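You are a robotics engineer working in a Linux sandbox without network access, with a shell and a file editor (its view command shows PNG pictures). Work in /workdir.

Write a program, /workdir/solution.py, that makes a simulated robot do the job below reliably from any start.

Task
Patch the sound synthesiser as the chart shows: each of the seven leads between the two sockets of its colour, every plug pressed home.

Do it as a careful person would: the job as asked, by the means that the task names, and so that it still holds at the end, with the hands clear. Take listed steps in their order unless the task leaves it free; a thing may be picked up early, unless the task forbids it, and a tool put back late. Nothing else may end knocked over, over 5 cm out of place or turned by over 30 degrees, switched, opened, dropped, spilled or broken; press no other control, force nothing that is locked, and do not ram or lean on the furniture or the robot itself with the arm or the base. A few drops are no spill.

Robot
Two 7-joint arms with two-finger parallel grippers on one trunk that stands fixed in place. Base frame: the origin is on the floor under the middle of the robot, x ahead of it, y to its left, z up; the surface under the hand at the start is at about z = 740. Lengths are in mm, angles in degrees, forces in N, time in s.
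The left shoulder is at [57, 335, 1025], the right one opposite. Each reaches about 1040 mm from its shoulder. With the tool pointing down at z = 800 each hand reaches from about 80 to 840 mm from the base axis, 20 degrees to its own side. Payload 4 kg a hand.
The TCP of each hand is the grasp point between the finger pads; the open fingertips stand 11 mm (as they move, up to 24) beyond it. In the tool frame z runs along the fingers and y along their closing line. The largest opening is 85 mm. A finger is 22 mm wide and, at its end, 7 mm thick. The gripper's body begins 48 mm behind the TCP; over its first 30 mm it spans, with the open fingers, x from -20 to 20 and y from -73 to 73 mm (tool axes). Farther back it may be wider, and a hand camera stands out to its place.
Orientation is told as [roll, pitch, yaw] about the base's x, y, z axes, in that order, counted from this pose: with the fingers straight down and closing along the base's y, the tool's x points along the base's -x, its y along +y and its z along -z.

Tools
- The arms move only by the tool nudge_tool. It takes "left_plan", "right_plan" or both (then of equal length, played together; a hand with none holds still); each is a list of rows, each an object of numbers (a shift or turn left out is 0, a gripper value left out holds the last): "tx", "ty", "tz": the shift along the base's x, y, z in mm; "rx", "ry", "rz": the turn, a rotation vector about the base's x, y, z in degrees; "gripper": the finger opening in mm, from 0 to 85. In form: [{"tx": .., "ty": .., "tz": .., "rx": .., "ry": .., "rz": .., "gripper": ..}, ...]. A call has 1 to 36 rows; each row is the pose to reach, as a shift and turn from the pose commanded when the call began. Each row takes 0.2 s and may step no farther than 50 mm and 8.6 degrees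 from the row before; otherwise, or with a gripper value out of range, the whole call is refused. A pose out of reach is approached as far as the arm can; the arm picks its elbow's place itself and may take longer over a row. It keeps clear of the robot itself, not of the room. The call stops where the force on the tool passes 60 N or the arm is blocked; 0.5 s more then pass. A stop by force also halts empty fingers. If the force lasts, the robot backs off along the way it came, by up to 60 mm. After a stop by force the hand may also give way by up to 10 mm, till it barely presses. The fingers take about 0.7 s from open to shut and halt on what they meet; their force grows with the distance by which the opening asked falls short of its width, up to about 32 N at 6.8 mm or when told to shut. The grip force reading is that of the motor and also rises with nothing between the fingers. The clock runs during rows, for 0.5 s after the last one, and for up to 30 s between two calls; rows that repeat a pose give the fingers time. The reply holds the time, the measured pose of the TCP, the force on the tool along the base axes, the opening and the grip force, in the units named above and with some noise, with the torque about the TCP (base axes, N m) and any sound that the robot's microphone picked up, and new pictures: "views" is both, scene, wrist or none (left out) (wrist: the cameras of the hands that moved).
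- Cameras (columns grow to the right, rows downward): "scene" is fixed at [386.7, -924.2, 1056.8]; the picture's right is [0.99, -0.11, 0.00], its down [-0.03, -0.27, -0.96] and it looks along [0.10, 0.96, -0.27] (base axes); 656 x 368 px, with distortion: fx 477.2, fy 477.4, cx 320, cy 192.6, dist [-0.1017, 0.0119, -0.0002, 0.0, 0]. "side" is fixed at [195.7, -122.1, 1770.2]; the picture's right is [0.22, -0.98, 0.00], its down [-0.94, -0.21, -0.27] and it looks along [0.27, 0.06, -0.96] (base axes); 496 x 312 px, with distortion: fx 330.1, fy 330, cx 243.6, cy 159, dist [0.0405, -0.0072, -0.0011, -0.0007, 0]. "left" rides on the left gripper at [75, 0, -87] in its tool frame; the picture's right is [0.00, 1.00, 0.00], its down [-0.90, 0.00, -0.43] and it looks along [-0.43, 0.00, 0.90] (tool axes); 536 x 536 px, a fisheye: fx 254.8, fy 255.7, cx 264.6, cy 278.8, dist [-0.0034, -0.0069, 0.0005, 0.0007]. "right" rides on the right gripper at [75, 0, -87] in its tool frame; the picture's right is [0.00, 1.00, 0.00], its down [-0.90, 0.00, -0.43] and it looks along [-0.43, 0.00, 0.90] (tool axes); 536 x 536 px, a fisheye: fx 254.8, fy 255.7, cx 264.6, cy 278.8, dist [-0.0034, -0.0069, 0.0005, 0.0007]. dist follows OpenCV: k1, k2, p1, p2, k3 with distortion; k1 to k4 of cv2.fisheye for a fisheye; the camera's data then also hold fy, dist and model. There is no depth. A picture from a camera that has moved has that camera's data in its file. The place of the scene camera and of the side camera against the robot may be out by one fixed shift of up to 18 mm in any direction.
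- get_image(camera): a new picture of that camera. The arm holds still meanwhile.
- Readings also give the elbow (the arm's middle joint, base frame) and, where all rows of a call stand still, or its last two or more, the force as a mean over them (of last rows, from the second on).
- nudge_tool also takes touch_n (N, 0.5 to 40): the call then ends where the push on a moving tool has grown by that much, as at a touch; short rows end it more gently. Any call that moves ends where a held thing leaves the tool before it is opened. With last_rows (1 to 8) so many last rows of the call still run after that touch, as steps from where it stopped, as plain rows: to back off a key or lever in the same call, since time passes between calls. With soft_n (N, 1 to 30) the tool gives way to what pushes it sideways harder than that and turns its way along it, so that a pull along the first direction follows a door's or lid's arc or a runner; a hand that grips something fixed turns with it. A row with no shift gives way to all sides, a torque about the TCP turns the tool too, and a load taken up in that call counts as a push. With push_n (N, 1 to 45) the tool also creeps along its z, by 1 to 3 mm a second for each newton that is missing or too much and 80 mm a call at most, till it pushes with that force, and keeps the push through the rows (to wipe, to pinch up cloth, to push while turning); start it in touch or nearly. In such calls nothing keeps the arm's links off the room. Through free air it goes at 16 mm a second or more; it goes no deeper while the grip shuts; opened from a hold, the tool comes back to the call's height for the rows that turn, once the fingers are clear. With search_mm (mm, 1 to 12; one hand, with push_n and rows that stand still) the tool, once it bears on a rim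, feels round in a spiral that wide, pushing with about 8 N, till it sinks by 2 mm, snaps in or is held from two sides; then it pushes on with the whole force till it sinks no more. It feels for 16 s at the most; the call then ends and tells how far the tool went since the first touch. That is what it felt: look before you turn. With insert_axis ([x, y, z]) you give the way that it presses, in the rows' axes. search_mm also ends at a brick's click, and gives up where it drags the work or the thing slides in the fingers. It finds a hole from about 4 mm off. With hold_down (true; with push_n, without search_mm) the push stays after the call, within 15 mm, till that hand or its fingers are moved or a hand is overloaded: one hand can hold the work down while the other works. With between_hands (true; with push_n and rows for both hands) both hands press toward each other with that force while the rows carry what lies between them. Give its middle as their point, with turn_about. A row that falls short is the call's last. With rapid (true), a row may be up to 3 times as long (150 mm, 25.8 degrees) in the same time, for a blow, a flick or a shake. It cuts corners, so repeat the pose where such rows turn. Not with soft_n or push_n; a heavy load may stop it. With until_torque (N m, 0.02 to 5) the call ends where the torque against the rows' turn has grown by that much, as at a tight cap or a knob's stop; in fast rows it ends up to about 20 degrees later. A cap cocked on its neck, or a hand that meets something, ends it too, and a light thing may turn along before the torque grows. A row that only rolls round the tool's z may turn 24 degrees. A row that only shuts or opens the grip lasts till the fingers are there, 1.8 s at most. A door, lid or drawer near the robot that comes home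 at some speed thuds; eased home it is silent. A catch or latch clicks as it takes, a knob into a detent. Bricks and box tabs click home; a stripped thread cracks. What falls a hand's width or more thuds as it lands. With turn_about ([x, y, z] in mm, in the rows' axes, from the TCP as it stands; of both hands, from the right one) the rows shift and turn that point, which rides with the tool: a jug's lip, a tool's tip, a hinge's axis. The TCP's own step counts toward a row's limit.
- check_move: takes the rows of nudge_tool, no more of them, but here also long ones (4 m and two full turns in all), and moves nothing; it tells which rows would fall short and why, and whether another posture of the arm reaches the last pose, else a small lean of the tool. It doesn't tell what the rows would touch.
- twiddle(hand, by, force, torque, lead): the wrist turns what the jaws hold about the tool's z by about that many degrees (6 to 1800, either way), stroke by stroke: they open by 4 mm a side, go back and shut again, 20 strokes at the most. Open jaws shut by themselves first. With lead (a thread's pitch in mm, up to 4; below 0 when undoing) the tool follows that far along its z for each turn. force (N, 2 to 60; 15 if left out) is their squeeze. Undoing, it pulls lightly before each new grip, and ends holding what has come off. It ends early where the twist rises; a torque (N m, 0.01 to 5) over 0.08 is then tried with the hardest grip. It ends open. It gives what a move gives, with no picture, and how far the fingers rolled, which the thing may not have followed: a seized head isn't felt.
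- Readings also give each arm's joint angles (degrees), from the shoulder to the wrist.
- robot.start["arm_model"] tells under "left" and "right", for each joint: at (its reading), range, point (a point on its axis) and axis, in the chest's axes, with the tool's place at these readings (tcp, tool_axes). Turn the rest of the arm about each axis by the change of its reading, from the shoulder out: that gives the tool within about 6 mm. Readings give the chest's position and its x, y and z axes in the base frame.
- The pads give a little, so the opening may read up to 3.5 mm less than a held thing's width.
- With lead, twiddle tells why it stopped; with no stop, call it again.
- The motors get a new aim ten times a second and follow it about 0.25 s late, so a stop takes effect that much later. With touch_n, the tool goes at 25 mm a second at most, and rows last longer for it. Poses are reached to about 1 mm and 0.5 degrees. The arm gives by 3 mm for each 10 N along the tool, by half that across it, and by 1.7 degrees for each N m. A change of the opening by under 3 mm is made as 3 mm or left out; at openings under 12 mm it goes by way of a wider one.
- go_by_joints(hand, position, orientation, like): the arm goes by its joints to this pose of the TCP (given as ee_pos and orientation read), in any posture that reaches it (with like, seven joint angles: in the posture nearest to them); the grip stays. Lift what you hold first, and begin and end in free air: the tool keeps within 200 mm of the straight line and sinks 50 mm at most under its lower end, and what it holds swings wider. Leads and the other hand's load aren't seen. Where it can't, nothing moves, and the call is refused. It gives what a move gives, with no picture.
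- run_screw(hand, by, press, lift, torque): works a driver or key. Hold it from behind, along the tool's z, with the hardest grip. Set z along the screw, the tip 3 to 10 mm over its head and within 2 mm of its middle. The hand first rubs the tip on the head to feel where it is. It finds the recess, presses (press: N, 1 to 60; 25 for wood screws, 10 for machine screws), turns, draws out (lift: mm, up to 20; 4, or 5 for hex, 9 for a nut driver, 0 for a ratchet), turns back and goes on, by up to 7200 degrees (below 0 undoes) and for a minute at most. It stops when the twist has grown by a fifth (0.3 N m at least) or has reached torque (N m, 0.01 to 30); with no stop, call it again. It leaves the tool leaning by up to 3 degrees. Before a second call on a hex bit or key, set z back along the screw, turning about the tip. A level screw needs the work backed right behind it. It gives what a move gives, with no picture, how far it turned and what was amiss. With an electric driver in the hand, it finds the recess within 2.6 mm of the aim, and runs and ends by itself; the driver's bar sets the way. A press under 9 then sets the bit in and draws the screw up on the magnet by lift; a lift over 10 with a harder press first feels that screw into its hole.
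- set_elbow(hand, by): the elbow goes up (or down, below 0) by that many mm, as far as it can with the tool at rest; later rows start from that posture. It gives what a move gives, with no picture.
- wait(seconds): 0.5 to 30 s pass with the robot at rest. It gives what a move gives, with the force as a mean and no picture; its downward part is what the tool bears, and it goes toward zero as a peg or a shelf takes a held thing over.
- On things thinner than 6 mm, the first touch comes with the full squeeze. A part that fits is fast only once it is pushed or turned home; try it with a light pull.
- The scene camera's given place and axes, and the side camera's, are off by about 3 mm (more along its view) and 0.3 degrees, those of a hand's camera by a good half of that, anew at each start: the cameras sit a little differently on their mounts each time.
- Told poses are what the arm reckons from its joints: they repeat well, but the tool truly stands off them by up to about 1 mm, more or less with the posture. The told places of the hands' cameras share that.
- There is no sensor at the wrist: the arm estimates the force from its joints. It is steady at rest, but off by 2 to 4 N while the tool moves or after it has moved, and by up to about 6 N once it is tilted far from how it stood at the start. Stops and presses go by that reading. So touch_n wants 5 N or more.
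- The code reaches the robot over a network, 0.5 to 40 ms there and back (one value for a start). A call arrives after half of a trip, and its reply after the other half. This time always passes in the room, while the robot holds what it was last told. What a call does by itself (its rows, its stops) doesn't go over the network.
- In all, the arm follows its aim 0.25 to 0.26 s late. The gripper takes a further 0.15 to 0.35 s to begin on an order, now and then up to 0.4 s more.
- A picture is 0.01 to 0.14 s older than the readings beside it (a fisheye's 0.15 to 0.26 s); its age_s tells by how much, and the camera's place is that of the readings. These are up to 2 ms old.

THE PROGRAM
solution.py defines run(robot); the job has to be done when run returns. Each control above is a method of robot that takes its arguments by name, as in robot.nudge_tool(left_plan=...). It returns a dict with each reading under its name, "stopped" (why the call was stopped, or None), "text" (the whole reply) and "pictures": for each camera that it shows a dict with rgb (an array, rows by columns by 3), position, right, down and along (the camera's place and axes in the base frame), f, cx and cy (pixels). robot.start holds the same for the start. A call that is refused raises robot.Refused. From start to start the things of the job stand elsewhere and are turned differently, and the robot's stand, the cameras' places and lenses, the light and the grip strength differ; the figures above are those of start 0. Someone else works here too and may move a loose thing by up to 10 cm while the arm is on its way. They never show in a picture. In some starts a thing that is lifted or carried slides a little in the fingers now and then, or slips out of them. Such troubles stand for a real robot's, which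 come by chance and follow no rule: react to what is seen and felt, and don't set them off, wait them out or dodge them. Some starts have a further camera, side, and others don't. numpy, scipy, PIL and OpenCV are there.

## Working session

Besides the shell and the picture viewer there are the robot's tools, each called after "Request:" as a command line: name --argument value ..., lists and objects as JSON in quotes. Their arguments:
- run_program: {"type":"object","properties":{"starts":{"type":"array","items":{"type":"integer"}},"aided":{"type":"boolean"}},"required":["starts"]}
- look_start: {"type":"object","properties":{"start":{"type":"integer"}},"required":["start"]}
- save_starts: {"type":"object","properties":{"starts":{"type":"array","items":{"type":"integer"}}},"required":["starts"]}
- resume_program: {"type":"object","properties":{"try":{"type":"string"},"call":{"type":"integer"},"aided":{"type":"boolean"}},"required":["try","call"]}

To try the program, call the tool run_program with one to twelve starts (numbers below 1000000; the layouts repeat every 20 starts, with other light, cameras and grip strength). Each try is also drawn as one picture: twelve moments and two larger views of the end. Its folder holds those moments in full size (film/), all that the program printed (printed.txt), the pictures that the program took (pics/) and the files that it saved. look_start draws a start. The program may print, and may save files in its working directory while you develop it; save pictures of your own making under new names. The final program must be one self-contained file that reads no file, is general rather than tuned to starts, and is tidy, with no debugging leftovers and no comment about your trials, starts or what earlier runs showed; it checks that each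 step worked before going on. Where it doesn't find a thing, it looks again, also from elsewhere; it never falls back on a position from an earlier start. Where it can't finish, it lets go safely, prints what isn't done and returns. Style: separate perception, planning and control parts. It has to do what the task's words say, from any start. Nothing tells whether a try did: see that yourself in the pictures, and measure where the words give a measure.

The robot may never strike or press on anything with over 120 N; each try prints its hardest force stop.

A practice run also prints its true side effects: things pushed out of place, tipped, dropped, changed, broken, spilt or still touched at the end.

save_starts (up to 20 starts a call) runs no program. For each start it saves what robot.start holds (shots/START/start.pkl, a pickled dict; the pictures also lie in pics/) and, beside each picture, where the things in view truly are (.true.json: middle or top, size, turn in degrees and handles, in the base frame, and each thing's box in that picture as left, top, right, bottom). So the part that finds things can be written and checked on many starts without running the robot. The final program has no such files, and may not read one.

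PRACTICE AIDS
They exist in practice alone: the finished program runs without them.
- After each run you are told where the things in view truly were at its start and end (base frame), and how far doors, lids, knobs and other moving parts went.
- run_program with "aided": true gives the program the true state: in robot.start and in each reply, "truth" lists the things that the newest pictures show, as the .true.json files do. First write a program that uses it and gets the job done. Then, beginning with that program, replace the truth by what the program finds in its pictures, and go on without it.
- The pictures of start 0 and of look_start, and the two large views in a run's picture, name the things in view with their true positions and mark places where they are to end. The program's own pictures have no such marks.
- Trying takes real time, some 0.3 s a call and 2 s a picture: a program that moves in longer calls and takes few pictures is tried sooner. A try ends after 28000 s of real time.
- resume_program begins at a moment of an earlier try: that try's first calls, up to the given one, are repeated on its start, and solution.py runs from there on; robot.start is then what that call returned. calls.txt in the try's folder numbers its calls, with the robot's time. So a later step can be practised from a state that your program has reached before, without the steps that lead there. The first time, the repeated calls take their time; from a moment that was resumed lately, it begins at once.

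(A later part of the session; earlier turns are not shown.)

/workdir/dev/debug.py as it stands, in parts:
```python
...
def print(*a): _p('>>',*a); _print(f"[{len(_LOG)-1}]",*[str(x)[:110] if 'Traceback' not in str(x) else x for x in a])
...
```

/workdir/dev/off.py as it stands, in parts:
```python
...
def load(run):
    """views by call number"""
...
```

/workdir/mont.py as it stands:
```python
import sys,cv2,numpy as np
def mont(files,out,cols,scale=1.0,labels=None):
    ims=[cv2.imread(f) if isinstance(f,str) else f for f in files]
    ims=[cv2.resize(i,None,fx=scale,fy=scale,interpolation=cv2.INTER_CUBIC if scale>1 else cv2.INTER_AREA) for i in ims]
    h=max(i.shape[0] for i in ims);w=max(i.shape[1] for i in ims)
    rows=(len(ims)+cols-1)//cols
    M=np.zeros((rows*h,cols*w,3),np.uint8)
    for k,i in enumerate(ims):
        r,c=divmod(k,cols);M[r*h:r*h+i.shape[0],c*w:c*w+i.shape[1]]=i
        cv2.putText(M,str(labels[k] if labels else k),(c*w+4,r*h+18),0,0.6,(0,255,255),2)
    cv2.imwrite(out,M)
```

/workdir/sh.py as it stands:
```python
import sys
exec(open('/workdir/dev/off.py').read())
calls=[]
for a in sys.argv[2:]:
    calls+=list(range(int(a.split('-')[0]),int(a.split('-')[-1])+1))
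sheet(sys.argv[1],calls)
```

View /workdir/v/a.png

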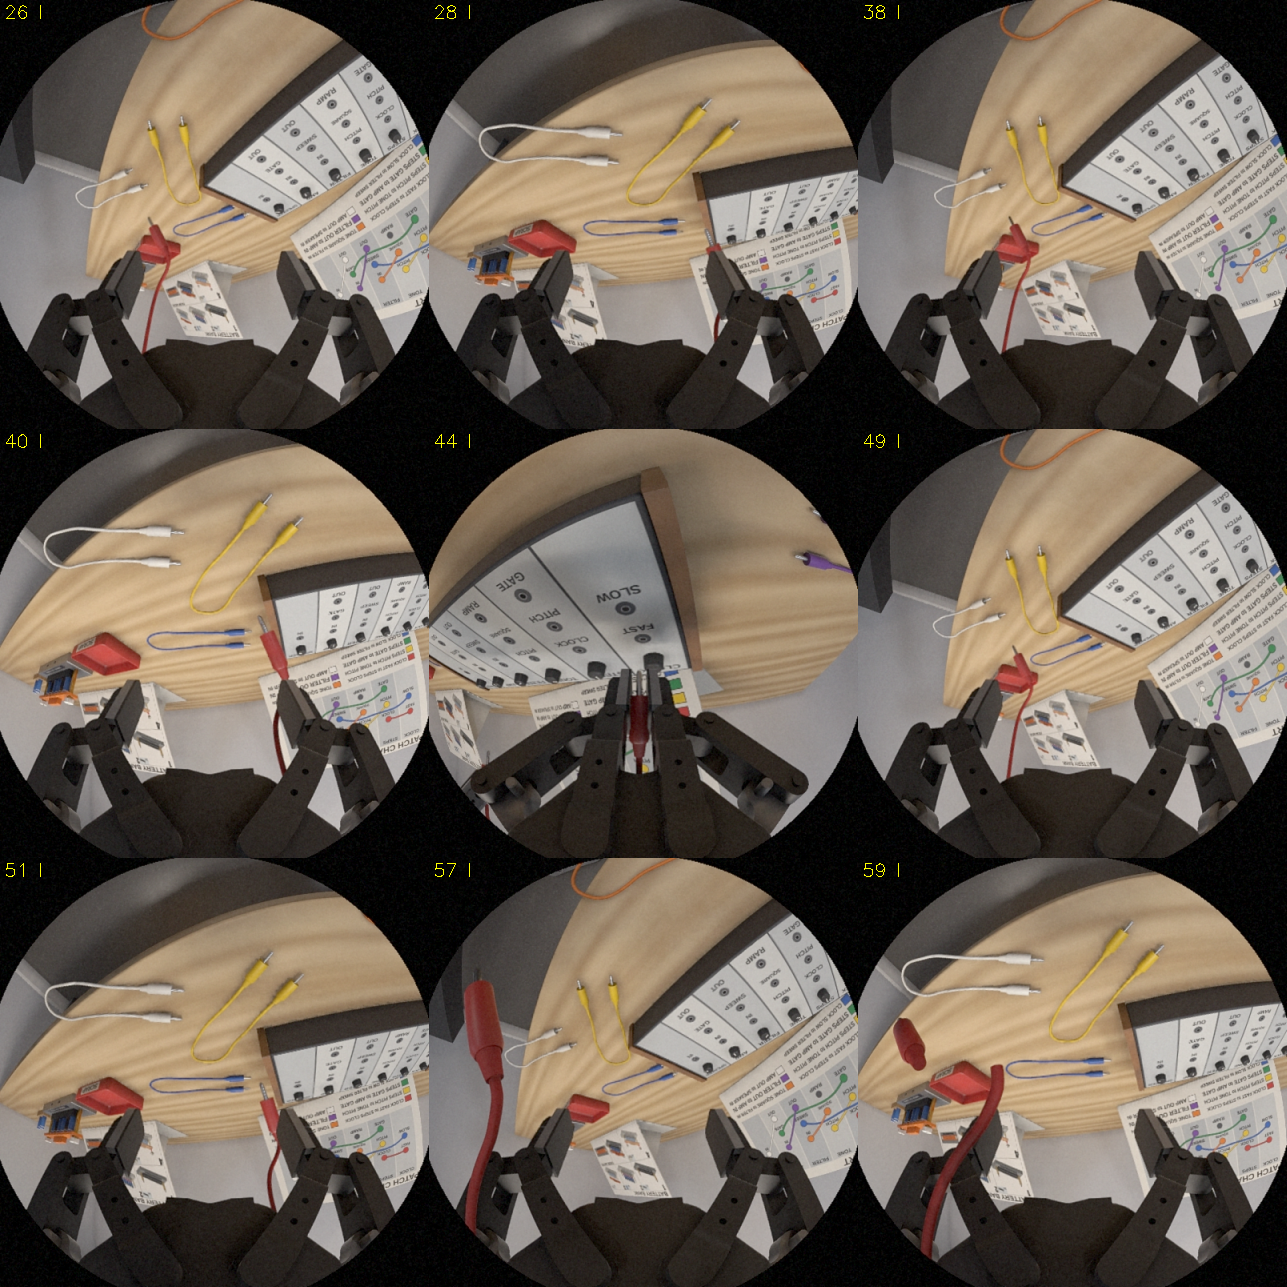

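```bash
cd /workdir; sed -n 150,420p runs/014_start0/trace.txt | cut -c1-170 | awk '!(/hanging_plug None/||/keep still/)' | head -210
```

```text
[205|336]    standing_plug yellow (1, 1) h 4.5 m 0.81
[208|340]    close_on left w 11.2 f 31.8 [ 9.8 -0.  32.9] 35 at [561.6  12.1 801.6]
[209|343]   ! snap 
[210|344]    press 22.0 [ -0.7  -0.2 -15.2] True
[213|346]    standing_plug yellow (1, 1) h 1.0 m 0.88
[213|346] plug_in yellow right (2, 0)
[215|350]    held_plug 1 0.85 [ 9.   0.  32.1] 35.0 -> [ 8.9  0.  32.1] 34.7 tilt 0.4 err [-0.9 -0.6  0.3] tilt 1/176
[215|350]    aim [1.2 1.4 0. ] viewfit [-0.8 -0.3  0.5]
[221|355]    held_plug 1 0.85 [ 9.   0.  31.7] 34.7 -> [ 9.1 -0.4 32.2] 33.7 tilt 0.9 err [-0.8 -0.9  0.1] tilt 1/176
[221|355]    aim [1.  1.3 0. ] viewfit [-0.6 -0.2  0.4]
[223|358]    enter fwd/left/z [-0.3 -0.1 -7.6] F [-2.2, -0.8, 1.3] search False err [-0.3 -0.4 -0.4] tilt 2/176
[225|362]    press 20.0 [ 0.1 -0.  -8.8] False
[227|365]    press 26.0 [ 0.6  0.2 -9.5] False
[230|368]    standing_plug yellow (2, 0) h 6.0 m 0.84
[233|372]    close_on right w 11.2 f 32.1 [ 9.9 -0.  32.6] 35 at [594.8 -42.4 803.1]
[234|374]   ! snap 
[235|375]    press 22.0 [ -1.1  -0.6 -13.2] True
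[238|378]    standing_plug yellow (2, 0) h 1.0 m 0.85
[238|378] pick_up orange
[245|387]    close_on left w 11.2 f 31.6 [-14.1   0.   19.2] -90 at [424.2  53.1 745.5]
[246|390] hand_over orange left
[248|396]    hanging_plug 1 1.07 off [ -6.7  14.6 -26.5] tilt 2 err [ 5.4 15.5 -8.6] tilt 2/-56
[250|398]    hanging_plug 2 0.88 off [ -5.  -14.2  -5.1] tilt 1 err [-9.8 -4.6 -0.7] tilt 3/-57
[250|398]    air_grasp gap 136 rpy [ -2. -35.  31.]
[252|401]    close_on right w 11.2 f 31.9 [ 8.8  0.  31.5] 35 at [458.2 101.5 874.3]
[252|401] hand_over orange right
[257|411]    hanging_plug 1 0.91 off [-15.6   4.2 -19.6] tilt 17 err [  5.2 -14.1  -7.1] tilt 40/15
[259|413]    hanging_plug 2 0.99 off [-4.7 21.1 -3.3] tilt 40 err [ 0.1 -0.1  0.2] tilt 40/15
[259|413]    air_grasp gap 46 rpy [ 27. -21. -28.]
[261|417]    close_on left w 11.2 f 32.1 [ 9.   0.  31.6] 35 at [ 448.1 -225.1  879.6]
[261|417] plug_in orange left (2, 1)
[263|420]    held_plug 1 0.77 [ 9.   0.  31.6] 35.0 -> [ 9.3  0.  32.4] 34.0 tilt 1.0 err [0.1 0.3 0.3] tilt 1/19
[263|420]    aim [2.1 1.4 0. ] viewfit [-0.9  0.3  0.6]
[269|425]    held_plug 1 0.83 [ 9.3  0.  32.3] 34.0 -> [ 9.3  0.1 32.6] 33.2 tilt 1.1 err [0.4 0.7 0.1] tilt 1/19
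[269|425]    aim [1.7 1.8 0. ] viewfit [-0.4  0.2  0.3]
[271|429]    enter fwd/left/z [ 0.3  0.1 -6.8] F [-1.4, 5.0, 6.2] search False err [0.8 0.9 0.3] tilt 2/18
[272|431]   ! snap 
[273|432]    press 20.0 [  0.   -0.2 -13.1] True
[276|434]    standing_plug orange (2, 1) h -1.0 m 0.74
[276|434] plug_in orange right (3, 0)
[277|436]   ! pop 
[278|438]    take_posture left [  7  46 -61 103  85  53  91]
[280|441]    held_plug 1 0.62 [ 8.8  0.  31.5] 34.8 -> [ 5.9  0.2 27.5] 34.6 tilt 0.2 err [-10.4  -2.3   4.7] tilt 10/-68
[280|441] >> orange lead: the plug has shifted in the fingers
[280|441] unplug left (2, 1)
[280|441] face_socket left (2, 1)
[282|444]    standing_plug orange (2, 1) h 5.0 m 0.21
[282|444] >> orange lead: a plug isn't in its socket
[282|444] hand_over orange right
[284|449]    hanging_plug 1 0.94 off [-64.7 -47.  -44.6] tilt 9 err [  0.1 -41.  -18.8] tilt 18/-108
[286|451] hand_over orange right
[288|455]    hanging_plug 1 0.62 off [-17.8 -52.7 -76.1] tilt 6 err [ 20.6 -69.6 -46.1] tilt 18/-112
[290|457] hand_over orange right
[292|461]    hanging_plug 1 1.00 off [-26.1   9.6 -37.5] tilt 17 err [  4.8 -10.1  -7.9] tilt 18/-113
[294|463]    hanging_plug 2 1.01 off [ 1.5  3.1 -8.4] tilt 20 err [ 4.9 -2.4 -3. ] tilt 18/-113
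[294|463]    air_grasp gap 171 rpy [ -6. -54. -26.]
[296|467]    close_on left w 11.2 f 31.6 [ 9.4 -0.  32.1] 35 at [ 427.1 -212.8  858.8]
[296|467] hand_over orange left
[298|469]    take_posture left [ 37  54 -54 109 120  68  52]
[303|480]    hanging_plug 1 0.80 off [ 22.   64.6 -36. ] tilt 41 err [ 28.7  67.8 -32.5] tilt 43/22
[305|482]    hanging_plug 2 0.77 off [-36.2 -64.7  22.5] tilt 42 err [ 0.5 -0.1 -0.3] tilt 43/22
[305|482]    air_grasp gap 86 rpy [ 25. -10.  25.]
[307|486]    close_on right w 11.2 f 31.9 [ 9.8  0.  32.9] 35 at [460.4 104.  885.9]
[307|486] plug_in orange left (2, 1)
[309|489]    held_plug 1 0.90 [ 9.4 -0.  32.1] 35.2 -> [ 7.7  0.3 29.8] 35.2 tilt 0.1 err [ 4.  -0.2 -2.4] tilt 2/-100
[309|489]    aim [0.9 0.2 0. ] viewfit [-1.   0.3  0.7]
[311|493]    enter fwd/left/z [ 2.2  0.4 -8.4] F [3.0, 0.9, 2.3] search False err [ 4.1 -0.4 -2.1] tilt 1/-100
[312|495]   ! snap 
[313|496]    press 20.0 [  1.7  -0.4 -15.2] True
[316|499]    standing_plug orange (2, 1) h 1.0 m 0.80
[316|499] plug_in orange right (3, 0)
[318|502]    held_plug 1 0.83 [ 9.8  0.  32.9] 34.9 -> [11.  -0.4 35.1] 33.6 tilt 1.3 err [ 0.1 -0.4 -0.5] tilt 4/3
[318|502]    aim [-0.1 -0.6  0. ] viewfit [-0.4 -0.1  0.2]
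[321|506]    enter fwd/left/z [-0.2  0.3 -6.2] F [-1.7, 0.3, -3.3] search False err [-0.5 -1.  -1.1] tilt 3/4
[323|510]    press 20.0 [ 0.4  0.9 -8. ] False
[325|513]    press 26.0 [ 1.1  1.3 -9.2] False
[328|516]    standing_plug orange (3, 0) h 6.5 m 0.84
[331|520]    close_on right w 11.2 f 32.0 [ 8.8  0.  32.5] 35 at [582.9 -86.6 803.6]
[332|522]   ! snap 
[333|523]    press 22.0 [ -0.4   0.8 -18.1] True
[336|525]    standing_plug orange (3, 0) h 1.0 m 0.84
[336|525] pick_up blue
[343|536]    close_on right w 11.2 f 32.1 [14.2  0.  18.4] 90 at [ 635.6 -316.4  745.5]
[344|539] hand_over blue right
[346|546]    hanging_plug 1 1.10 off [ 20.4 -11.2 -24.4] tilt 2 err [ 11.  -20.3 -11.4] tilt 2/-141
[348|548]    hanging_plug 2 1.00 off [-8.5 15.8 -3.9] tilt 3 err [ 1.4 -1.  -1.3] tilt 2/-141
[348|548]    air_grasp gap 117 rpy [ -3. -37. -28.]
[350|551]    close_on left w 11.2 f 31.9 [ 9.7 -0.  32.1] 35 at [ 470.4 -224.8  877.7]
[350|551] hand_over blue left
[351|554]   ! None stopped in row 14 (right hand): the held thing left the tool; the commanded pose is now the measured one
[351|554] >> blue lead: stopped in row 14 (right hand): the held thing left the tool; the commanded pose is now the measured one
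[351|554] hand_over blue left
[358|562] put_down
[361|569] >> blue lead: no plug hangs from the lead
[361|569] pick_up blue
[361|569] survey ['blue']
[371|581]    close_on left w 10.8 f 31.8 [-13.7  -0.   19.5] -90 at [555.7 206.1 745.5]
[372|583] hand_over blue left
[374|590]    hanging_plug 1 0.98 off [-0.  25.3  3. ] tilt 2 err [ 0.3 -0.3 -1. ] tilt 3/-6
[376|592]    hanging_plug 2 0.94 off [  0.7   1.4 -13.1] tilt 5 err [ 0.6  0.2 -1.1] tilt 3/-6
[376|592]    air_grasp gap 126 rpy [  4. -39.  27.]
[378|595]    close_on right w 11.2 f 31.8 [ 9.  -0.  32.7] 35 at [458.5 134.9 895.8]
[378|595] hand_over blue right
[383|605]    hanging_plug 1 1.00 off [ 8.3 -9.8 -6.6] tilt 48 err [ 12.6 -25.3 -11.8] tilt 49/-135
[385|606]    hanging_plug 2 0.90 off [-2.2 27.9  2.3] tilt 49 err [ 1.1 -0.4 -0.9] tilt 49/-135
[385|606]    air_grasp gap 158 rpy [ 48. -55. -72.]
[387|611]    close_on left w 11.2 f 31.9 [ 9.1  0.  31.8] 34 at [ 446.  -218.1  893.1]
[387|611] plug_in blue left (0, 1)
[389|613]    held_plug 1 0.85 [ 9.1  0.  31.8] 33.9 -> [ 9.2  0.4 32. ] 33.7 tilt 0.4 err [ 0.5  0.7 -0.4] tilt 3/-133
[389|613]    aim [-0.8  0.3  0. ] viewfit [-0.5  0.2  0.4]
[395|618]    held_plug 1 0.83 [ 9.6  0.4 31. ] 33.7 -> [ 9.4  0.2 30.4] 34.2 tilt 0.6 err [-0.6  0.7  1.3] tilt 3/-133
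[395|618]    aim [-0.3  0.1  0. ] viewfit [-1.   0.3  0.7]
[401|624]    held_plug 1 0.86 [ 8.   0.2 33.5] 34.2 -> [ 8.1  0.5 33.8] 33.9 tilt 0.4 err [ 2.7  0.3 -1. ] tilt 3/-133
[401|624]    aim [-0.2  0.5  0. ] viewfit [-1.   0.3  0.7]
[405|628]    enter fwd/left/z [-0.   0.1 -7.5] F [0.7, 0.8, 0.7] search False err [ 2.5  0.4 -1.4] tilt 3/-133
[406|631]   ! snap 
[407|632]    press 20.0 [  0.9  -0.6 -14.8] True
[410|635]    standing_plug blue (0, 1) h 0.5 m 0.99
[410|635] plug_in blue right (3, 1)
[412|637]    held_plug 1 0.93 [ 9.  -0.  32.7] 35.2 -> [ 8.6  0.2 32.3] 35.0 tilt 0.5 err [ 0.3  0.  -0.8] tilt 1/-17
[412|637]    aim [0.4 0.4 0. ] viewfit [-1.2 -0.4  0.8]
[414|641]    enter fwd/left/z [-0.3  0.4 -7.6] F [-1.9, -1.9, 1.3] search False err [-0.1  0.4 -0.4] tilt 2/-17
[415|644]   ! snap 
[416|644]    press 20.0 [ -0.6   0.2 -13.5] True
[419|647]    standing_plug blue (3, 1) h 0.5 m 0.98
[419|647] pick_up purple
[426|656]    close_on left w 11.2 f 31.7 [14.6 -0.  18.9] 90 at [544.9 234.  745.5]
[427|659] hand_over purple left
[429|665]    hanging_plug 1 1.03 off [ 12.   -0.4 -21.4] tilt 4 
[431|667]    hanging_plug 2 0.99 off [-5.5 -9.5 -7.8] tilt 2 
[431|667]    air_grasp gap 116 rpy [  3. -35.  28.]
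[433|670]    close_on right w 11.2 f 31.4 [ 9.5  0.  32. ] 35 at [465.4  98.5 876.8]
[433|670] hand_over purple right
[438|680]    hanging_plug 1 1.07 off [  8.4   4.9 -31.3] tilt 12 
[440|682]    hanging_plug 2 1.09 off [-7.1  8.8 -8.2] tilt 15 
[440|682]    air_grasp gap 56 rpy [ -6. -21. -40.]
[442|686]    close_on left w 11.2 f 31.9 [ 8.7 -0.  32.6] 35 at [ 465.6 -218.1  865.8]
[442|686] plug_in purple left (3, 2)
[444|688]    held_plug 1 0.98 [ 8.7 -0.  32.6] 35.1 -> [ 9.3  0.2 33.5] 34.6 tilt 0.3 
[444|688]    aim [0.6 0.1 0. ] viewfit [-0.9  0.3  0.6]
[450|694]    held_plug 1 0.97 [10.   0.3 31.9] 34.6 -> [10.1  0.4 31.9] 34.9 tilt 0.8 
[450|694]    aim [0.4 0.  0. ] viewfit [-0.9  0.3  0.6]
[454|698]    enter fwd/left/z [ 1.2  0.1 -7.9] F [1.0, 2.5, 5.1] search False 
[455|701]   ! snap 
[456|702]    press 20.0 [  0.9  -0.2 -14.4] True
[459|704]    standing_plug purple (3, 2) h 0.0 m 0.95
[459|704] plug_in purple right (4, 0)
[461|708]    held_plug 1 0.89 [ 9.5  0.  32. ] 35.1 -> [10.2 -0.1 33.1] 34.8 tilt 0.3 
[461|708]    aim [0.3 0.4 0. ] viewfit [-0.9 -0.3  0.6]
[465|713]    enter fwd/left/z [ 1.5  0.4 -8.1] F [-1.5, -1.2, 0.5] search False 
[467|717]    press 20.0 [  1.1   0.5 -11.4] False
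[469|720]    press 26.0 [  0.9   0.4 -11.9] False
[472|723]    standing_plug purple (4, 0) h 2.0 m 0.86
[472|723] pick_up green
[479|732]    close_on left w 11.2 f 31.7 [14.5 -0.  18.8] 90 at [476.9 193.7 745.5]
[480|734] hand_over green left
[482|740]    hanging_plug 1 1.03 off [  1.   -7.8 -22.6] tilt 7 err [ 6.4 12.4 -7.7] tilt 4/137
[484|742]    hanging_plug 2 0.83 off [-3.6 -5.2 -9.5] tilt 4 err [-7.2 -3.1 -3.3] tilt 4/139
[484|742]    air_grasp gap 116 rpy [  5. -33.  27.]
[486|746]    close_on right w 11.2 f 31.5 [ 9.3  0.  31.8] 35 at [458.   96.8 873.7]
[486|746] hand_over green right
[487|750]   ! None stopped in row 15 (left hand): the held thing left the tool; the commanded pose is now the measured one
[487|750] >> green lead: stopped in row 15 (left hand): the held thing left the tool; the commanded pose is now the measured one
[487|750] hand_over green right
[489|753]    hanging_plug 1 1.03 off [  59.9 -100.6  -23.8] tilt 14 err [ 105.4 -131.2  -17.1] tilt 13/-7
[491|755]    hanging_plug 2 0.60 off [ 42.1 -38.5   6.4] tilt 19 err [ 21.7 -49.2  -4.3] tilt 25/-19
[491|755]    air_grasp gap 45 rpy [-16. -50. -23.]
[495|761] >> green lead: the left fingers shut to 0.0 mm, not on a plug
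[495|761] hand_over green right
[497|765]    hanging_plug 1 0.99 off [ 20.8 -91.3 -35.3] tilt 5 err [ 13.6 -40.  -15.3] tilt 9/-16
[499|767]    hanging_plug 2 0.76 off [-16.4  54.    7.2] tilt 14 err [-11.    0.3   4.6] tilt 8/-15
[499|767]    air_grasp gap 110 rpy [  0. -49. -30.]
[503|772] >> green lead: the left fingers shut to 0.0 mm, not on a plug
[503|772] hand_over green right
[505|776]    hanging_plug 1 1.04 off [ 26.7 -53.3 -29.7] tilt 10 err [  9.7 -19.6  -8.9] tilt 8/-15
[507|778]    hanging_plug 2 0.96 off [-7.1 18.5 -5.2] tilt 10 err [ 1.8 -1.  -1.2] tilt 8/-15
[507|778]    air_grasp gap 95 rpy [  0. -45. -30.]
[509|781]    close_on left w 11.2 f 32.4 [ 9.9 -0.  32.6] 35 at [ 474.3 -262.7  870.7]
[509|781] plug_in green left (1, 2)
[511|785]    held_plug 1 0.96 [ 9.9 -0.  32.6] 35.1 -> [ 9.4  0.1 31.9] 35.4 tilt 0.4 err [ 2.1 -0.1 -0.7] tilt 2/-2
[511|785]    aim [ 0.1 -0.1  0. ] viewfit [-1.   0.3  0.7]
[514|789]    enter fwd/left/z [ 1.3  0.1 -7.8] F [-0.2, 1.9, 6.1] search False err [ 2.2 -0.4 -0.7] tilt 1/-2
[515|791]   ! snap 
[516|792]    press 20.0 [  1.1  -0.2 -13.9] True
[519|795]    standing_plug green (1, 2) h 0.5 m 0.96
[519|795] plug_in green right (4, 1)
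[521|799]    take_posture left [  0  43 -67 120  94  56  74]
[523|802]    held_plug 1 0.63 [ 9.3  0.  31.8] 34.9 -> [ 7.2  0.4 28.9] 34.4 tilt 0.2 err [-11.   -3.1  -0.3] tilt 8/127
[523|802] >> green lead: the plug has shifted in the fingers
[523|802] unplug left (1, 2)
[523|802] face_socket left (1, 2)
[525|805]    standing_plug green (1, 2) h 0.5 m 0.98
[528|809]    close_on left w 11.2 f 31.3 [ 9.7  0.  32.3] 35 at [512.8  20.  797.6]
[529|810]   ! pop 
[530|811] hand_over green left
[535|820]    hanging_plug 1 0.69 off [ -3.8  74.6 -34.2] tilt 47 err [ 24.1  73.2 -33.4] tilt 54/-4
[537|822] hand_over green left
[539|826]    hanging_plug 1 0.67 off [  4.8  80.5 -41.3] tilt 37 err [ 28.5  90.1 -40.3] tilt 54/-7
[541|828] hand_over green left
[543|832]    hanging_plug 1 0.69 off [  0.3  60.5 -34.8] tilt 45 err [ 26.3  71.  -34.8] tilt 54/-7
[545|834]    hanging_plug 2 0.72 off [-36.1 -70.6  26.6] tilt 54 err [-0.  -0.1 -0.1] tilt 54/-7
[545|834]    air_grasp gap 93 rpy [ 25. -10.  49.]
[547|838]    close_on right w 11.2 f 31.4 [10.5  0.  30.3] 45 at [440.4  95.1 888.6]
[547|838] plug_in green left (1, 2)
[549|842]    held_plug 1 0.92 [ 9.7  0.  32.3] 35.0 -> [ 9.4  0.1 32. ] 35.0 tilt 0.2 err [ 0.5  0.7 -0.6] tilt 1/-2
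[549|842]    aim [0.  0.2 0. ] viewfit [-1.   0.3  0.7]
[553|846]    enter fwd/left/z [-0.2 -0.1 -7.4] F [-2.3, 2.5, 6.5] search False err [ 0.7  0.1 -0.3] tilt 1/-2
[554|849]   ! snap 
[555|850]    press 20.0 [ -0.6  -0.3 -13.5] True
[558|852]    standing_plug green (1, 2) h 0.0 m 0.95
```

```bash
cd /workdir; awk '/^\[558\|/{f=1} f' runs/014_start0/trace.txt | cut -c1-170 | awk '!(/hanging_plug None/||/keep still/)' | head -90; grep -c "left the tool" runs/01[34]_start*/trace.txt
```

```text
[558|852]    standing_plug green (1, 2) h 0.0 m 0.95
[558|852] plug_in green right (4, 1)
[560|855]    held_plug 1 0.88 [10.5  0.  30.3] 44.9 -> [12.1 -0.2 32.1] 44.7 tilt 0.3 err [-0.5 -0.4  0.2] tilt 3/-39
[560|855]    aim [0.7 0.5 0. ] viewfit [-1.5 -0.5  0.7]
[563|859]    enter fwd/left/z [-0.1  0.4 -6. ] F [-1.8, -1.5, 2.7] search False err [-0.6 -0.4  0.1] tilt 3/-39
[565|863]    press 20.0 [-0.6  0.1 -7.6] False
[567|866]    press 26.0 [-0.2  0.1 -8.5] False
[570|869]    standing_plug green (4, 1) h 6.0 m 0.92
[573|873]    close_on right w 11.2 f 31.7 [ 9.5  0.  32.9] 35 at [ 549.9 -141.3  803.1]
[574|876]   ! snap 
[575|877]    press 22.0 [  2.1   0.4 -13. ] True
[578|879]    standing_plug green (4, 1) h 0.0 m 0.94
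[578|879] pick_up white
[585|890]    close_on right w 10.8 f 32.0 [14.8 -0.  18.9] 90 at [ 422.  -339.9  745.5]
[586|893] hand_over white right
[588|896]    take_posture right [-54  22 -71 101  22  72  34]
[591|904]    hanging_plug 1 0.88 off [ 15.9 -12.8 -20.6] tilt 4 
[593|906]    hanging_plug 2 0.83 off [-5.9 10.9 -8.4] tilt 4 
[593|906]    air_grasp gap 116 rpy [ -4. -37. -27.]
[595|910]    close_on left w 10.8 f 32.0 [ 9.6 -0.  33.1] 35 at [ 468.6 -230.3  876.9]
[595|910] hand_over white left
[600|919]    hanging_plug 1 0.70 off [-15.1 -30.1 -25.2] tilt 10 
[602|922]    hanging_plug 2 0.65 off [ 44.2  17.2 -89.9] tilt 51 
[602|922]    air_grasp gap 179 rpy [ 27. -23.  25.]
[606|930] >> white lead: the right fingers shut to 0.0 mm, not on a plug
[606|930] hand_over white left
[608|934]    hanging_plug 1 0.64 off [-22.5  58.3  -7.3] tilt 21 
[610|936]    hanging_plug 2 0.76 off [  0.5 -55.2 -28. ] tilt 9 
[610|936]    air_grasp gap 65 rpy [  4. -26.  28.]
[612|940]    close_on right w 11.2 f 31.6 [10.3 -0.  32.2] 35 at [440.5 108.9 869.7]
[612|940] plug_in white left (4, 2)
[614|943]    held_plug 1 0.51 [ 9.6 -0.  33.1] 34.9 -> [17.5  0.6 44.4] 34.9 tilt 0.1 
[614|943] >> white lead: the plug has shifted in the fingers
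[614|943] hand_over white right
[619|952]    hanging_plug 1 0.84 off [-15.3  -4.4 -26. ] tilt 32 
[621|954]    hanging_plug 2 0.87 off [-11.7  14.2  -0.8] tilt 32 
[621|954]    air_grasp gap 136 rpy [-30. -31. -14.]
[623|958]    close_on left w 11.2 f 31.4 [ 8.5 -0.  32.4] 35 at [ 440.6 -210.9  875.2]
[623|958] plug_in white left (4, 2)
[625|960]    held_plug 1 0.40 [ 8.5 -0.  32.4] 34.9 -> [14.1  0.3 40.6] 34.7 tilt 0.1 
[625|960] >> white lead: the plug has shifted in the fingers
[625|960] hand_over white right
[630|969]    hanging_plug 1 0.85 off [-16.5 -16.6 -31.8] tilt 24 
[632|971]    hanging_plug 2 0.87 off [-9.7 14.2 -1.5] tilt 28 
[632|971]    air_grasp gap 135 rpy [-30. -33. -13.]
[634|976]    close_on left w 11.2 f 31.6 [ 9.3 -0.  32.7] 35 at [ 439.  -223.9  870.1]
[634|976] plug_in white left (4, 2)
[636|978]    held_plug 1 0.44 [ 9.3 -0.  32.7] 34.7 -> [15.3 -0.2 40.3] 36.2 tilt 1.5 
[636|978] >> white lead: the plug has shifted in the fingers
[636|978] hand_over white right
[641|987]    hanging_plug 1 0.84 off [-19.3  -0.9 -24.6] tilt 24 
[643|989]    hanging_plug 2 0.85 off [ -2.2  -4.6 -10.9] tilt 25 
[643|989]    air_grasp gap 135 rpy [-30. -33. -13.]
[645|993]    close_on left w 10.8 f 32.1 [ 8.8  0.  32.5] 35 at [ 441.7 -226.3  868.2]
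[645|993] plug_in white left (4, 2)
[647|996]    held_plug 1 0.41 [ 8.8  0.  32.5] 35.0 -> [14.8  0.4 41.2] 35.0 tilt 0.2 
[647|996] >> white lead: the plug has shifted in the fingers
[647|996] hand_over white right
[652|1004]    hanging_plug 1 0.86 off [-16.3  -7.2 -29.2] tilt 21 
[654|1006]    hanging_plug 2 0.86 off [-4.9  2.7 -8.1] tilt 23 
[654|1006]    air_grasp gap 135 rpy [-29. -35. -13.]
[656|1010]    close_on left w 11.2 f 32.2 [ 9.6 -0.  32.8] 35 at [ 442.  -226.4  866.8]
[656|1010] plug_in white left (4, 2)
[658|1013]    take_posture left [ 20  51 -57 103 106  35  62]
[660|1016]    held_plug 1 0.43 [ 9.6 -0.  32.8] 34.9 -> [15.2  0.4 40.6] 35.2 tilt 0.3 
[660|1016] >> white lead: the plug has shifted in the fingers
[660|1016] hand_over white right
[665|1024]    hanging_plug 1 0.80 off [ -8.1 -26.7 -40.4] tilt 18 
[667|1026]    hanging_plug 2 0.83 off [-11.9  23.6   3.1] tilt 22 
[667|1026]    air_grasp gap 135 rpy [-27. -36. -13.]
[669|1031]    close_on left w 11.2 f 31.1 [ 9.6 -0.  32. ] 35 at [ 443.7 -227.3  867.1]
[669|1031] plug_in white left (4, 2)
[671|1033]    held_plug 1 0.44 [ 9.6 -0.  32. ] 34.7 -> [16.   0.4 40.7] 35.5 tilt 0.8 
[671|1033] >> white lead: the plug has shifted in the fingers
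[671|1033] hand_over white right
[676|1041]    hanging_plug 1 0.84 off [-14.   -8.2 -30.1] tilt 18 
[678|1043]    hanging_plug 2 0.85 off [-6.5  7.  -7. ] tilt 22 
[678|1043]    air_grasp gap 136 rpy [-27. -36. -13.]
[680|1047]    close_on left w 11.2 f 31.6 [ 9.1 -0.  33.1] 35 at [ 442.2 -223.9  867.4]
[680|1047] plug_in white left (4, 2)
[682|1050]    held_plug 1 0.40 [ 9.1 -0.  33.1] 34.8 -> [15.5  0.4 41.8] 35.6 tilt 0.8 
[682|1050] >> white lead: the plug has shifted in the fingers
[682|1050] hand_over white right
[687|1058]    hanging_plug 1 0.84 off [-11.5 -15.7 -34.3] tilt 16 
[689|1060]    hanging_plug 2 0.86 off [-8.1 12.6 -3.5] tilt 21 
[689|1060]    air_grasp gap 133 rpy [-26. -35. -15.]
[691|1064]    close_on left w 11.2 f 31.4 [ 9.  -0.  32.7] 35 at [ 443.4 -227.1  866.8]
[691|1064] plug_in white left (4, 2)
[693|1066]    held_plug 1 0.43 [ 9.  -0.  32.7] 35.0 -> [15.   0.3 41.3] 35.0 tilt 0.3 
[693|1066] >> white lead: the plug has shifted in the fingers
runs/013_start1/trace.txt:0
runs/013_start2/trace.txt:0
runs/013_start5/trace.txt:2
runs/013_start7/trace.txt:0
runs/014_start0/trace.txt:4
runs/014_start12/trace.txt:2
runs/014_start5/trace.txt:0
runs/014_start7/trace.txt:0
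```

```bash
cd /workdir; cat > /tmp/t1.py <<'E'
exec(open('/workdir/dev/off.py').read())
log,view=load('014_start0')
prev=None
for i,(n,k,o) in enumerate(log):
    t=sorted((x['name'][:3],round(x['centre'][1]/54*1.0),x['centre'][2],x['tilt']) for x in o.get('truth',[]) if 'plug' in x['name'] and 790<x['centre'][2]<803 and x['tilt']<6)
    t=[(a,b,c) for a,b,c,d in t]
    if t!=prev and n!='get_image' and t: print(i,o.get('time'),' '.join(f'{a}{b}:{c:.0f}' for a,b,c in t)); prev=t
E
python3 /tmp/t1.py | head -90; python3 sh.py 014_start0 276 280 282 353 355 357 614 625 636
```

```text
198 327.0 yel0:801
199 329.5 yel0:800
208 340.2 yel0:801
209 342.7 yel0:795
223 358.5 yel-1:801 yel0:795
224 361.0 yel-1:800 yel0:795
234 374.0 yel-1:795 yel0:795
271 428.6 ora-1:801 yel-1:795 yel0:795
272 431.1 ora-1:795 yel-1:795 yel0:795
275 434.5 yel-1:795 yel0:795
311 492.7 ora-1:802 yel-1:795 yel0:795
312 495.2 ora-1:795 yel-1:795 yel0:795
323 509.6 ora-2:802 ora-1:795 yel-1:795 yel0:795
324 512.1 ora-1:795 yel-1:795 yel0:795
326 514.6 ora-2:802 ora-1:795 yel-1:795 yel0:795
332 522.3 ora-2:795 ora-1:795 yel-1:795 yel0:795
405 628.5 blu1:802 ora-2:795 ora-1:795 yel-1:795 yel0:795
406 631.0 blu1:795 ora-2:795 ora-1:795 yel-1:795 yel0:795
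414 641.0 blu-2:801 blu1:795 ora-2:795 ora-1:795 yel-1:795 yel0:795
415 643.5 blu-2:795 blu1:795 ora-2:795 ora-1:795 yel-1:795 yel0:795
514 788.8 blu-2:795 blu1:795 gre0:801 ora-2:795 ora-1:795 yel-1:795 yel0:795
515 791.4 blu-2:795 blu1:795 gre0:795 ora-2:795 ora-1:795 yel-1:795 yel0:795
529 810.0 blu-2:795 blu1:795 ora-2:795 ora-1:795 yel-1:795 yel0:795
553 846.2 blu-2:795 blu1:795 gre0:801 ora-2:795 ora-1:795 yel-1:795 yel0:795
554 848.8 blu-2:795 blu1:795 gre0:795 ora-2:795 ora-1:795 yel-1:795 yel0:795
563 859.4 blu-2:795 blu1:795 gre-3:802 gre0:795 ora-2:795 ora-1:795 yel-1:795 yel0:795
564 861.9 blu-2:795 blu1:795 gre-3:800 gre0:795 ora-2:795 ora-1:795 yel-1:795 yel0:795
568 867.7 blu-2:795 blu1:795 gre-3:801 gre0:795 ora-2:795 ora-1:795 yel-1:795 yel0:795
574 876.0 blu-2:795 blu1:795 gre-3:795 gre0:795 ora-2:795 ora-1:795 yel-1:795 yel0:795
603 924.9 blu-2:795 blu1:795 gre-3:795 ora-2:795 ora-1:795 yel-1:795 yel0:795
604 926.2 blu-2:795 blu1:795 gre-3:795 gre0:796 ora-2:795 ora-1:795 yel-1:795 yel0:795
605 928.7 blu-2:795 blu1:795 gre-3:795 ora-2:795 ora-1:795 yel-1:795 yel0:795
606 929.6 blu-2:795 blu1:795 gre-3:795 gre0:797 ora-2:795 ora-1:795 yel-1:795 yel0:795
```

View /workdir/v/a.png

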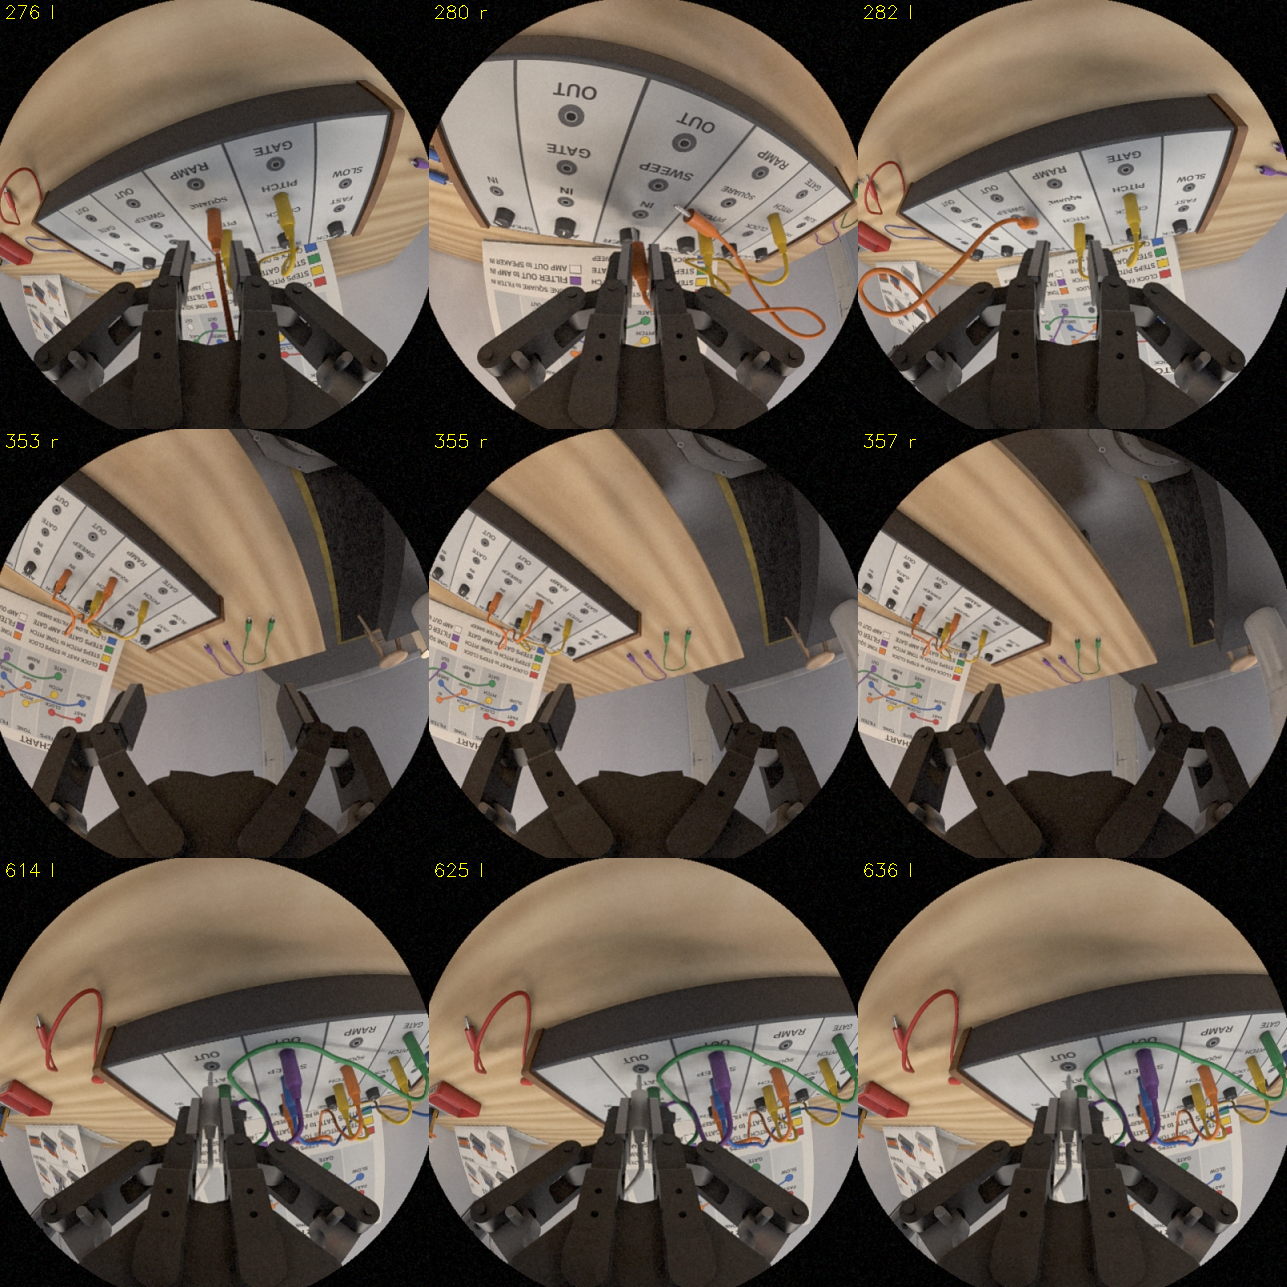

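```bash
cd /workdir; cat > /tmp/t1.py <<'E'
exec(open('/workdir/dev/off.py').read())
log,view=load('014_start0')
for c,rng in (('blue',range(343,363)),('green',range(479,492))):
  for i in rng:
    n,k,o=log[i]
    if n=='get_image': continue
    t=[x for x in o.get('truth',[]) if x['name']==c+' plug']
    print(i,n,o.get('time'),len(k.get('left_plan',k.get('right_plan',[]))),[ (x['centre'],x['tilt'],round(x['yaw'])) for x in t], 'L',np.round(o.get('left_ee_pos')),np.round(o.get('left_orientation')),o.get('left_width'),o['left_contact_force'],'R',np.round(o.get('right_ee_pos')),np.round(o.get('right_orientation')),o.get('right_width'),o['right_contact_force'])
print(log[351][2]['text'][:900])
E
python3 /tmp/t1.py; grep -B3 -A3 "left the tool" runs/014_start12/trace.txt runs/013_start5/trace.txt | cut -c1-200
```

```text
343 nudge_tool 536.5 1 [([597.0, -300.0, 746.0], 90, -18), ([637.0, -313.0, 746.0], 90, -18)] L [430. 300. 980.] [ -0. -10.   0.] 26.0 [0.4, 2.1, -2.2] R [ 635. -318.  764.] [   0.    0. -108.] 11.2 [-1.3, -0.3, 1.2]
344 nudge_tool 539.0 9 [([596.0, -300.0, 748.0], 72, 9), ([637.0, -312.0, 997.0], 90, -17)] L [430. 300. 980.] [ -0. -10.   0.] 26.0 [0.3, 1.9, -2.1] R [ 636. -317. 1015.] [   0.    0. -108.] 11.2 [-1.0, -1.2, -3.1]
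345 nudge_tool 545.8 31 [([468.0, -221.0, 877.0], 2, -141), ([420.0, -275.0, 1183.0], 75, 58)] L [ 433. -128.  936.] [  0. -35. -56.] 84.7 [-0.7, 2.9, -2.1] R [ 420. -276. 1202.] [  0. -15.  50.] 11.2 [-0.1, -1.0, -2.2]
347 nudge_tool 547.6 5 [([469.0, -224.0, 876.0], 2, -141), ([420.0, -275.0, 1183.0], 75, 58)] L [ 409. -211.  926.] [ -0. -35. -24.] 84.7 [0.0, 2.5, -0.9] R [ 420. -276. 1202.] [  0. -15.  50.] 11.2 [-0.6, -1.3, -2.1]
349 nudge_tool 549.5 5 [([469.0, -224.0, 876.0], 2, -141), ([420.0, -275.0, 1183.0], 75, 58)] L [ 462. -218.  896.] [ -2. -37. -28.] 44.1 [-0.8, 1.5, -0.6] R [ 420. -276. 1202.] [  0. -15.  50.] 11.2 [-1.0, -0.5, -2.5]
350 nudge_tool 550.8 1 [([470.0, -224.0, 876.0], 2, -141), ([420.0, -275.0, 1183.0], 75, 58)] L [ 462. -218.  896.] [ -2. -37. -28.] 11.2 [-0.7, 1.4, -0.6] R [ 420. -276. 1202.] [  0. -15.  50.] 11.2 [-0.9, -0.4, -2.5]
351 nudge_tool 554.1 15 [([433.0, 119.0, 1111.0], 19, -158), ([464.0, 131.0, 1074.0], 13, 150)] L [ 432.  122. 1133.] [ -0. -18. -48.] 11.2 [-0.4, 1.1, -0.5] R [425.  23. 978.] [ -0. -33.  46.] 0.0 [-4.5, -1.9, -1.7]
352 nudge_tool 557.3 13 [([430.0, 143.0, 1139.0], 22, -160), ([456.0, 114.0, 1099.0], 9, 144)] L [ 429.  145. 1162.] [ -0. -15. -50.] 11.2 [0.5, 0.8, -0.7] R [432.   8. 938.] [  0. -35.  56.] 85.1 [-1.9, -0.5, -0.1]
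354 nudge_tool 558.9 5 [([430.0, 143.0, 1139.0], 22, -160), ([456.0, 112.0, 1099.0], 9, 145)] L [ 429.  144. 1162.] [ -0. -15. -50.] 11.2 [1.3, 0.5, -1.6] R [397. -12. 936.] [  0. -35.  56.] 85.1 [-0.6, 0.4, -0.4]
356 nudge_tool 560.6 5 [([430.0, 143.0, 1139.0], 22, -160), ([456.0, 111.0, 1099.0], 9, 145)] L [ 429.  145. 1161.] [ -0. -15. -50.] 11.2 [1.2, 0.2, -1.0] R [353. -18. 937.] [ -0. -35.  56.] 85.1 [-0.1, -1.9, -1.4]
358 nudge_tool 562.2 5 [([430.0, 143.0, 1139.0], 22, -160), ([455.0, 111.0, 1099.0], 9, 145)] L [ 429.  145. 1161.] [ -0. -15. -50.] 11.2 [1.2, 1.3, -1.7] R [302.  -8. 937.] [  0. -35.  56.] 85.1 [-1.3, -1.7, -0.6]
359 nudge_tool 566.2 16 [([449.0, 188.0, 772.0], 37, -108), ([553.0, 207.0, 758.0], 42, -172)] L [453. 188. 794.] [ 0.  0. -0.] 11.2 [1.5, -0.1, -1.8] R [ 429. -300.  980.] [ -0. -10.   0.] 85.1 [-2.0, -0.6, 0.3]
360 nudge_tool 567.5 1 [([473.0, 194.0, 758.0], 42, -172), ([554.0, 206.0, 748.0], 78, 167)] L [453. 188. 794.] [ 0.  0. -0.] 43.5 [1.6, 0.0, -1.7] R [ 429. -300.  980.] [ -0. -10.   0.] 85.1 [-2.0, -0.5, 0.2]
361 nudge_tool 569.2 6 [([458.0, 182.0, 750.0], 68, -161), ([555.0, 208.0, 748.0], 72, 164)] L [453. 187. 915.] [ 0.  0. -0.] 43.5 [1.3, 1.0, -2.4] R [ 429. -300.  980.] [ -0. -10.   0.] 85.1 [-2.0, -0.7, 0.2]
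362 nudge_tool 570.8 5 [([458.0, 182.0, 750.0], 68, -161), ([555.0, 208.0, 748.0], 72, 164)] L [539. 230. 984.] [-0.  0.  0.] 85.1 [0.2, 1.2, -1.8] R [ 539. -350.  984.] [-0.  0. -0.] 85.1 [-2.6, 0.4, 0.2]
479 nudge_tool 731.8 1 [([437.0, 211.0, 746.0], 90, -28), ([475.0, 191.0, 746.0], 90, -43)] L [478. 195. 764.] [ 0. -0. 63.] 11.2 [0.3, 0.1, -1.6] R [ 430. -300.  980.] [  0. -10.  -0.] 25.6 [-0.6, -0.1, -1.5]
480 nudge_tool 734.1 9 [([438.0, 212.0, 748.0], 72, -57), ([475.0, 190.0, 996.0], 90, -50)] L [ 477.  194. 1014.] [-0. -0. 62.] 11.2 [1.2, 1.3, -2.1] R [ 430. -300.  980.] [  0. -10.  -0.] 25.6 [-1.0, 0.2, -1.4]
481 nudge_tool 740.1 27 [([454.0, 90.0, 875.0], 4, 137), ([422.0, 154.0, 1184.0], 76, -54)] L [ 422.  155. 1203.] [ -0. -15. -50.] 11.2 [-0.1, 2.2, -2.5] R [432.   8. 937.] [ -0. -35.  56.] 84.7 [-2.5, -1.7, -0.4]
483 nudge_tool 742.2 6 [([465.0, 100.0, 874.0], 4, 139), ([422.0, 155.0, 1184.0], 76, -54)] L [ 422.  155. 1203.] [ -0. -15. -50.] 11.2 [0.3, 0.5, -2.6] R [391.  71. 928.] [  0. -35.  24.] 84.7 [-1.9, -2.2, -0.6]
485 nudge_tool 744.3 6 [([467.0, 103.0, 874.0], 4, 139), ([422.0, 154.0, 1184.0], 76, -54)] L [ 422.  155. 1203.] [ -0. -15. -50.] 11.2 [0.7, 1.7, -1.6] R [450.  91. 893.] [  4. -33.  28.] 44.1 [-3.0, -2.2, 0.3]
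486 nudge_tool 746.1 1 [([467.0, 102.0, 874.0], 5, 139), ([422.0, 154.0, 1184.0], 76, -54)] L [ 422.  155. 1203.] [ -0. -15. -50.] 11.2 [0.4, 1.8, -1.6] R [450.  91. 892.] [  4. -33.  28.] 11.2 [-1.5, -1.6, 0.2]
487 nudge_tool 749.6 15 [([440.0, -238.0, 1118.0], 10, 157), ([344.0, -110.0, 922.0], 42, -13)] L [ 424. -160.  971.] [  0. -33. -46.] 0.0 [-1.3, 3.1, -1.0] R [ 430. -250. 1141.] [  0. -16.  49.] 11.2 [-2.9, 0.4, -0.9]
488 nudge_tool 752.8 13 [([438.0, -254.0, 1137.0], 12, 158), ([420.0, -208.0, 879.0], 10, -9)] L [ 432. -128.  937.] [  0. -35. -56.] 84.7 [-0.5, 2.2, -1.3] R [ 428. -265. 1161.] [  0. -15.  50.] 11.2 [-2.9, 0.4, -1.7]
490 nudge_tool 754.6 5 [([438.0, -254.0, 1137.0], 12, 158), ([538.0, -326.0, 892.0], 28, -21)] L [ 446. -298.  926.] [ -0. -35. -24.] 84.7 [-0.2, 1.9, -1.9] R [ 428. -266. 1161.] [  0. -15.  50.] 11.2 [-1.7, -0.7, -1.8]
time: 554.1
left_ee_pos: [431.6, 122.1, 1133.4]
left_orientation: [-0.3, -17.5, -47.9]
left_contact_force: [-0.4, 1.1, -0.5]
left_moment: [-0.26, -0.13, -0.08]
left_width: 11.2
left_grasp_force: 32.0
left_joint angles: [-28.6, 45.1, -114.1, 88.0, 51.2, 92.7, 152.0]
left_elbow: [311.0, 484.2, 1325.9]
right_ee_pos: [424.7, 23.2, 978.5]
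right_orientation: [-0.3, -32.7, 45.6]
right_contact_force: [-4.5, -1.9, -1.7]
right_moment: [0.21, -0.58, -0.29]
right_width: 0.0
right_grasp_force: 26.2
right_joint angles: [-10.3, 47.2, -91.6, 114.0, 80.2, 58.3, 114.2]
right_elbow: [357.0, -395.9, 1315.1]
left joints allow a turn about the tool's z of: [30.0, -360.0]
right joints allow a turn about the tool's z of: [360.0, -60.0]
chest position: [0.0, -0.1, 1024.7]
chest axes: [[1.0, 0.0001, 0.0], [-0.0001, 1.0, -0.0001], [0.0, 0.0001, 1.0]]
stopped in row 14 (right hand): the held thing left the tool; th
runs/014_start12/trace.txt-[296|379] plug_in yellow left (1, 1)
runs/014_start12/trace.txt-[298|381] >> yellow lead: the panel isn't to be seen
runs/014_start12/trace.txt-[298|381] hand_over yellow right
runs/014_start12/trace.txt:[299|382]   ! None stopped in row 1 (left hand): the held thing left the tool; the commanded pose is now the measured one
runs/014_start12/trace.txt:[299|382] >> yellow lead: stopped in row 1 (left hand): the held thing left the tool; the commanded pose is now the measured one
runs/014_start12/trace.txt-[299|382] hand_over yellow right
runs/014_start12/trace.txt-[301|385]    take_posture right [-12  38 -81 133  96  48  80]
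runs/014_start12/trace.txt-[303|390]    hanging_plug 1 0.96 off [ 15.5 -94.7 -11. ] tilt 40 err [ -8.9 -33.6 -15.3] tilt 48/120
--
runs/013_start5/trace.txt-[4|22] survey ['red', 'yellow', 'orange', 'blue', 'purple', 'green', 'white']
runs/013_start5/trace.txt-[7|25] pick_up red
runs/013_start5/trace.txt-[14|37]    close_on left w 11.2 f 34.9 [14.8 -0.  19. ] 90 at [529.7 143.5 745.5]
runs/013_start5/trace.txt:[15|38]   ! thud stopped in row 7 (left hand): the held thing left the tool; the commanded pose is now the measured one
runs/013_start5/trace.txt:[15|38] >> red lead: stopped in row 7 (left hand): the held thing left the tool; the commanded pose is now the measured one
runs/013_start5/trace.txt-[15|38] pick_up red
runs/013_start5/trace.txt-[15|38] survey ['red']
runs/013_start5/trace.txt-[25|54]    close_on left w 11.2 f 34.4 [13.6  0.  20.3] 90 at [571.5 172.1 745.5]
```

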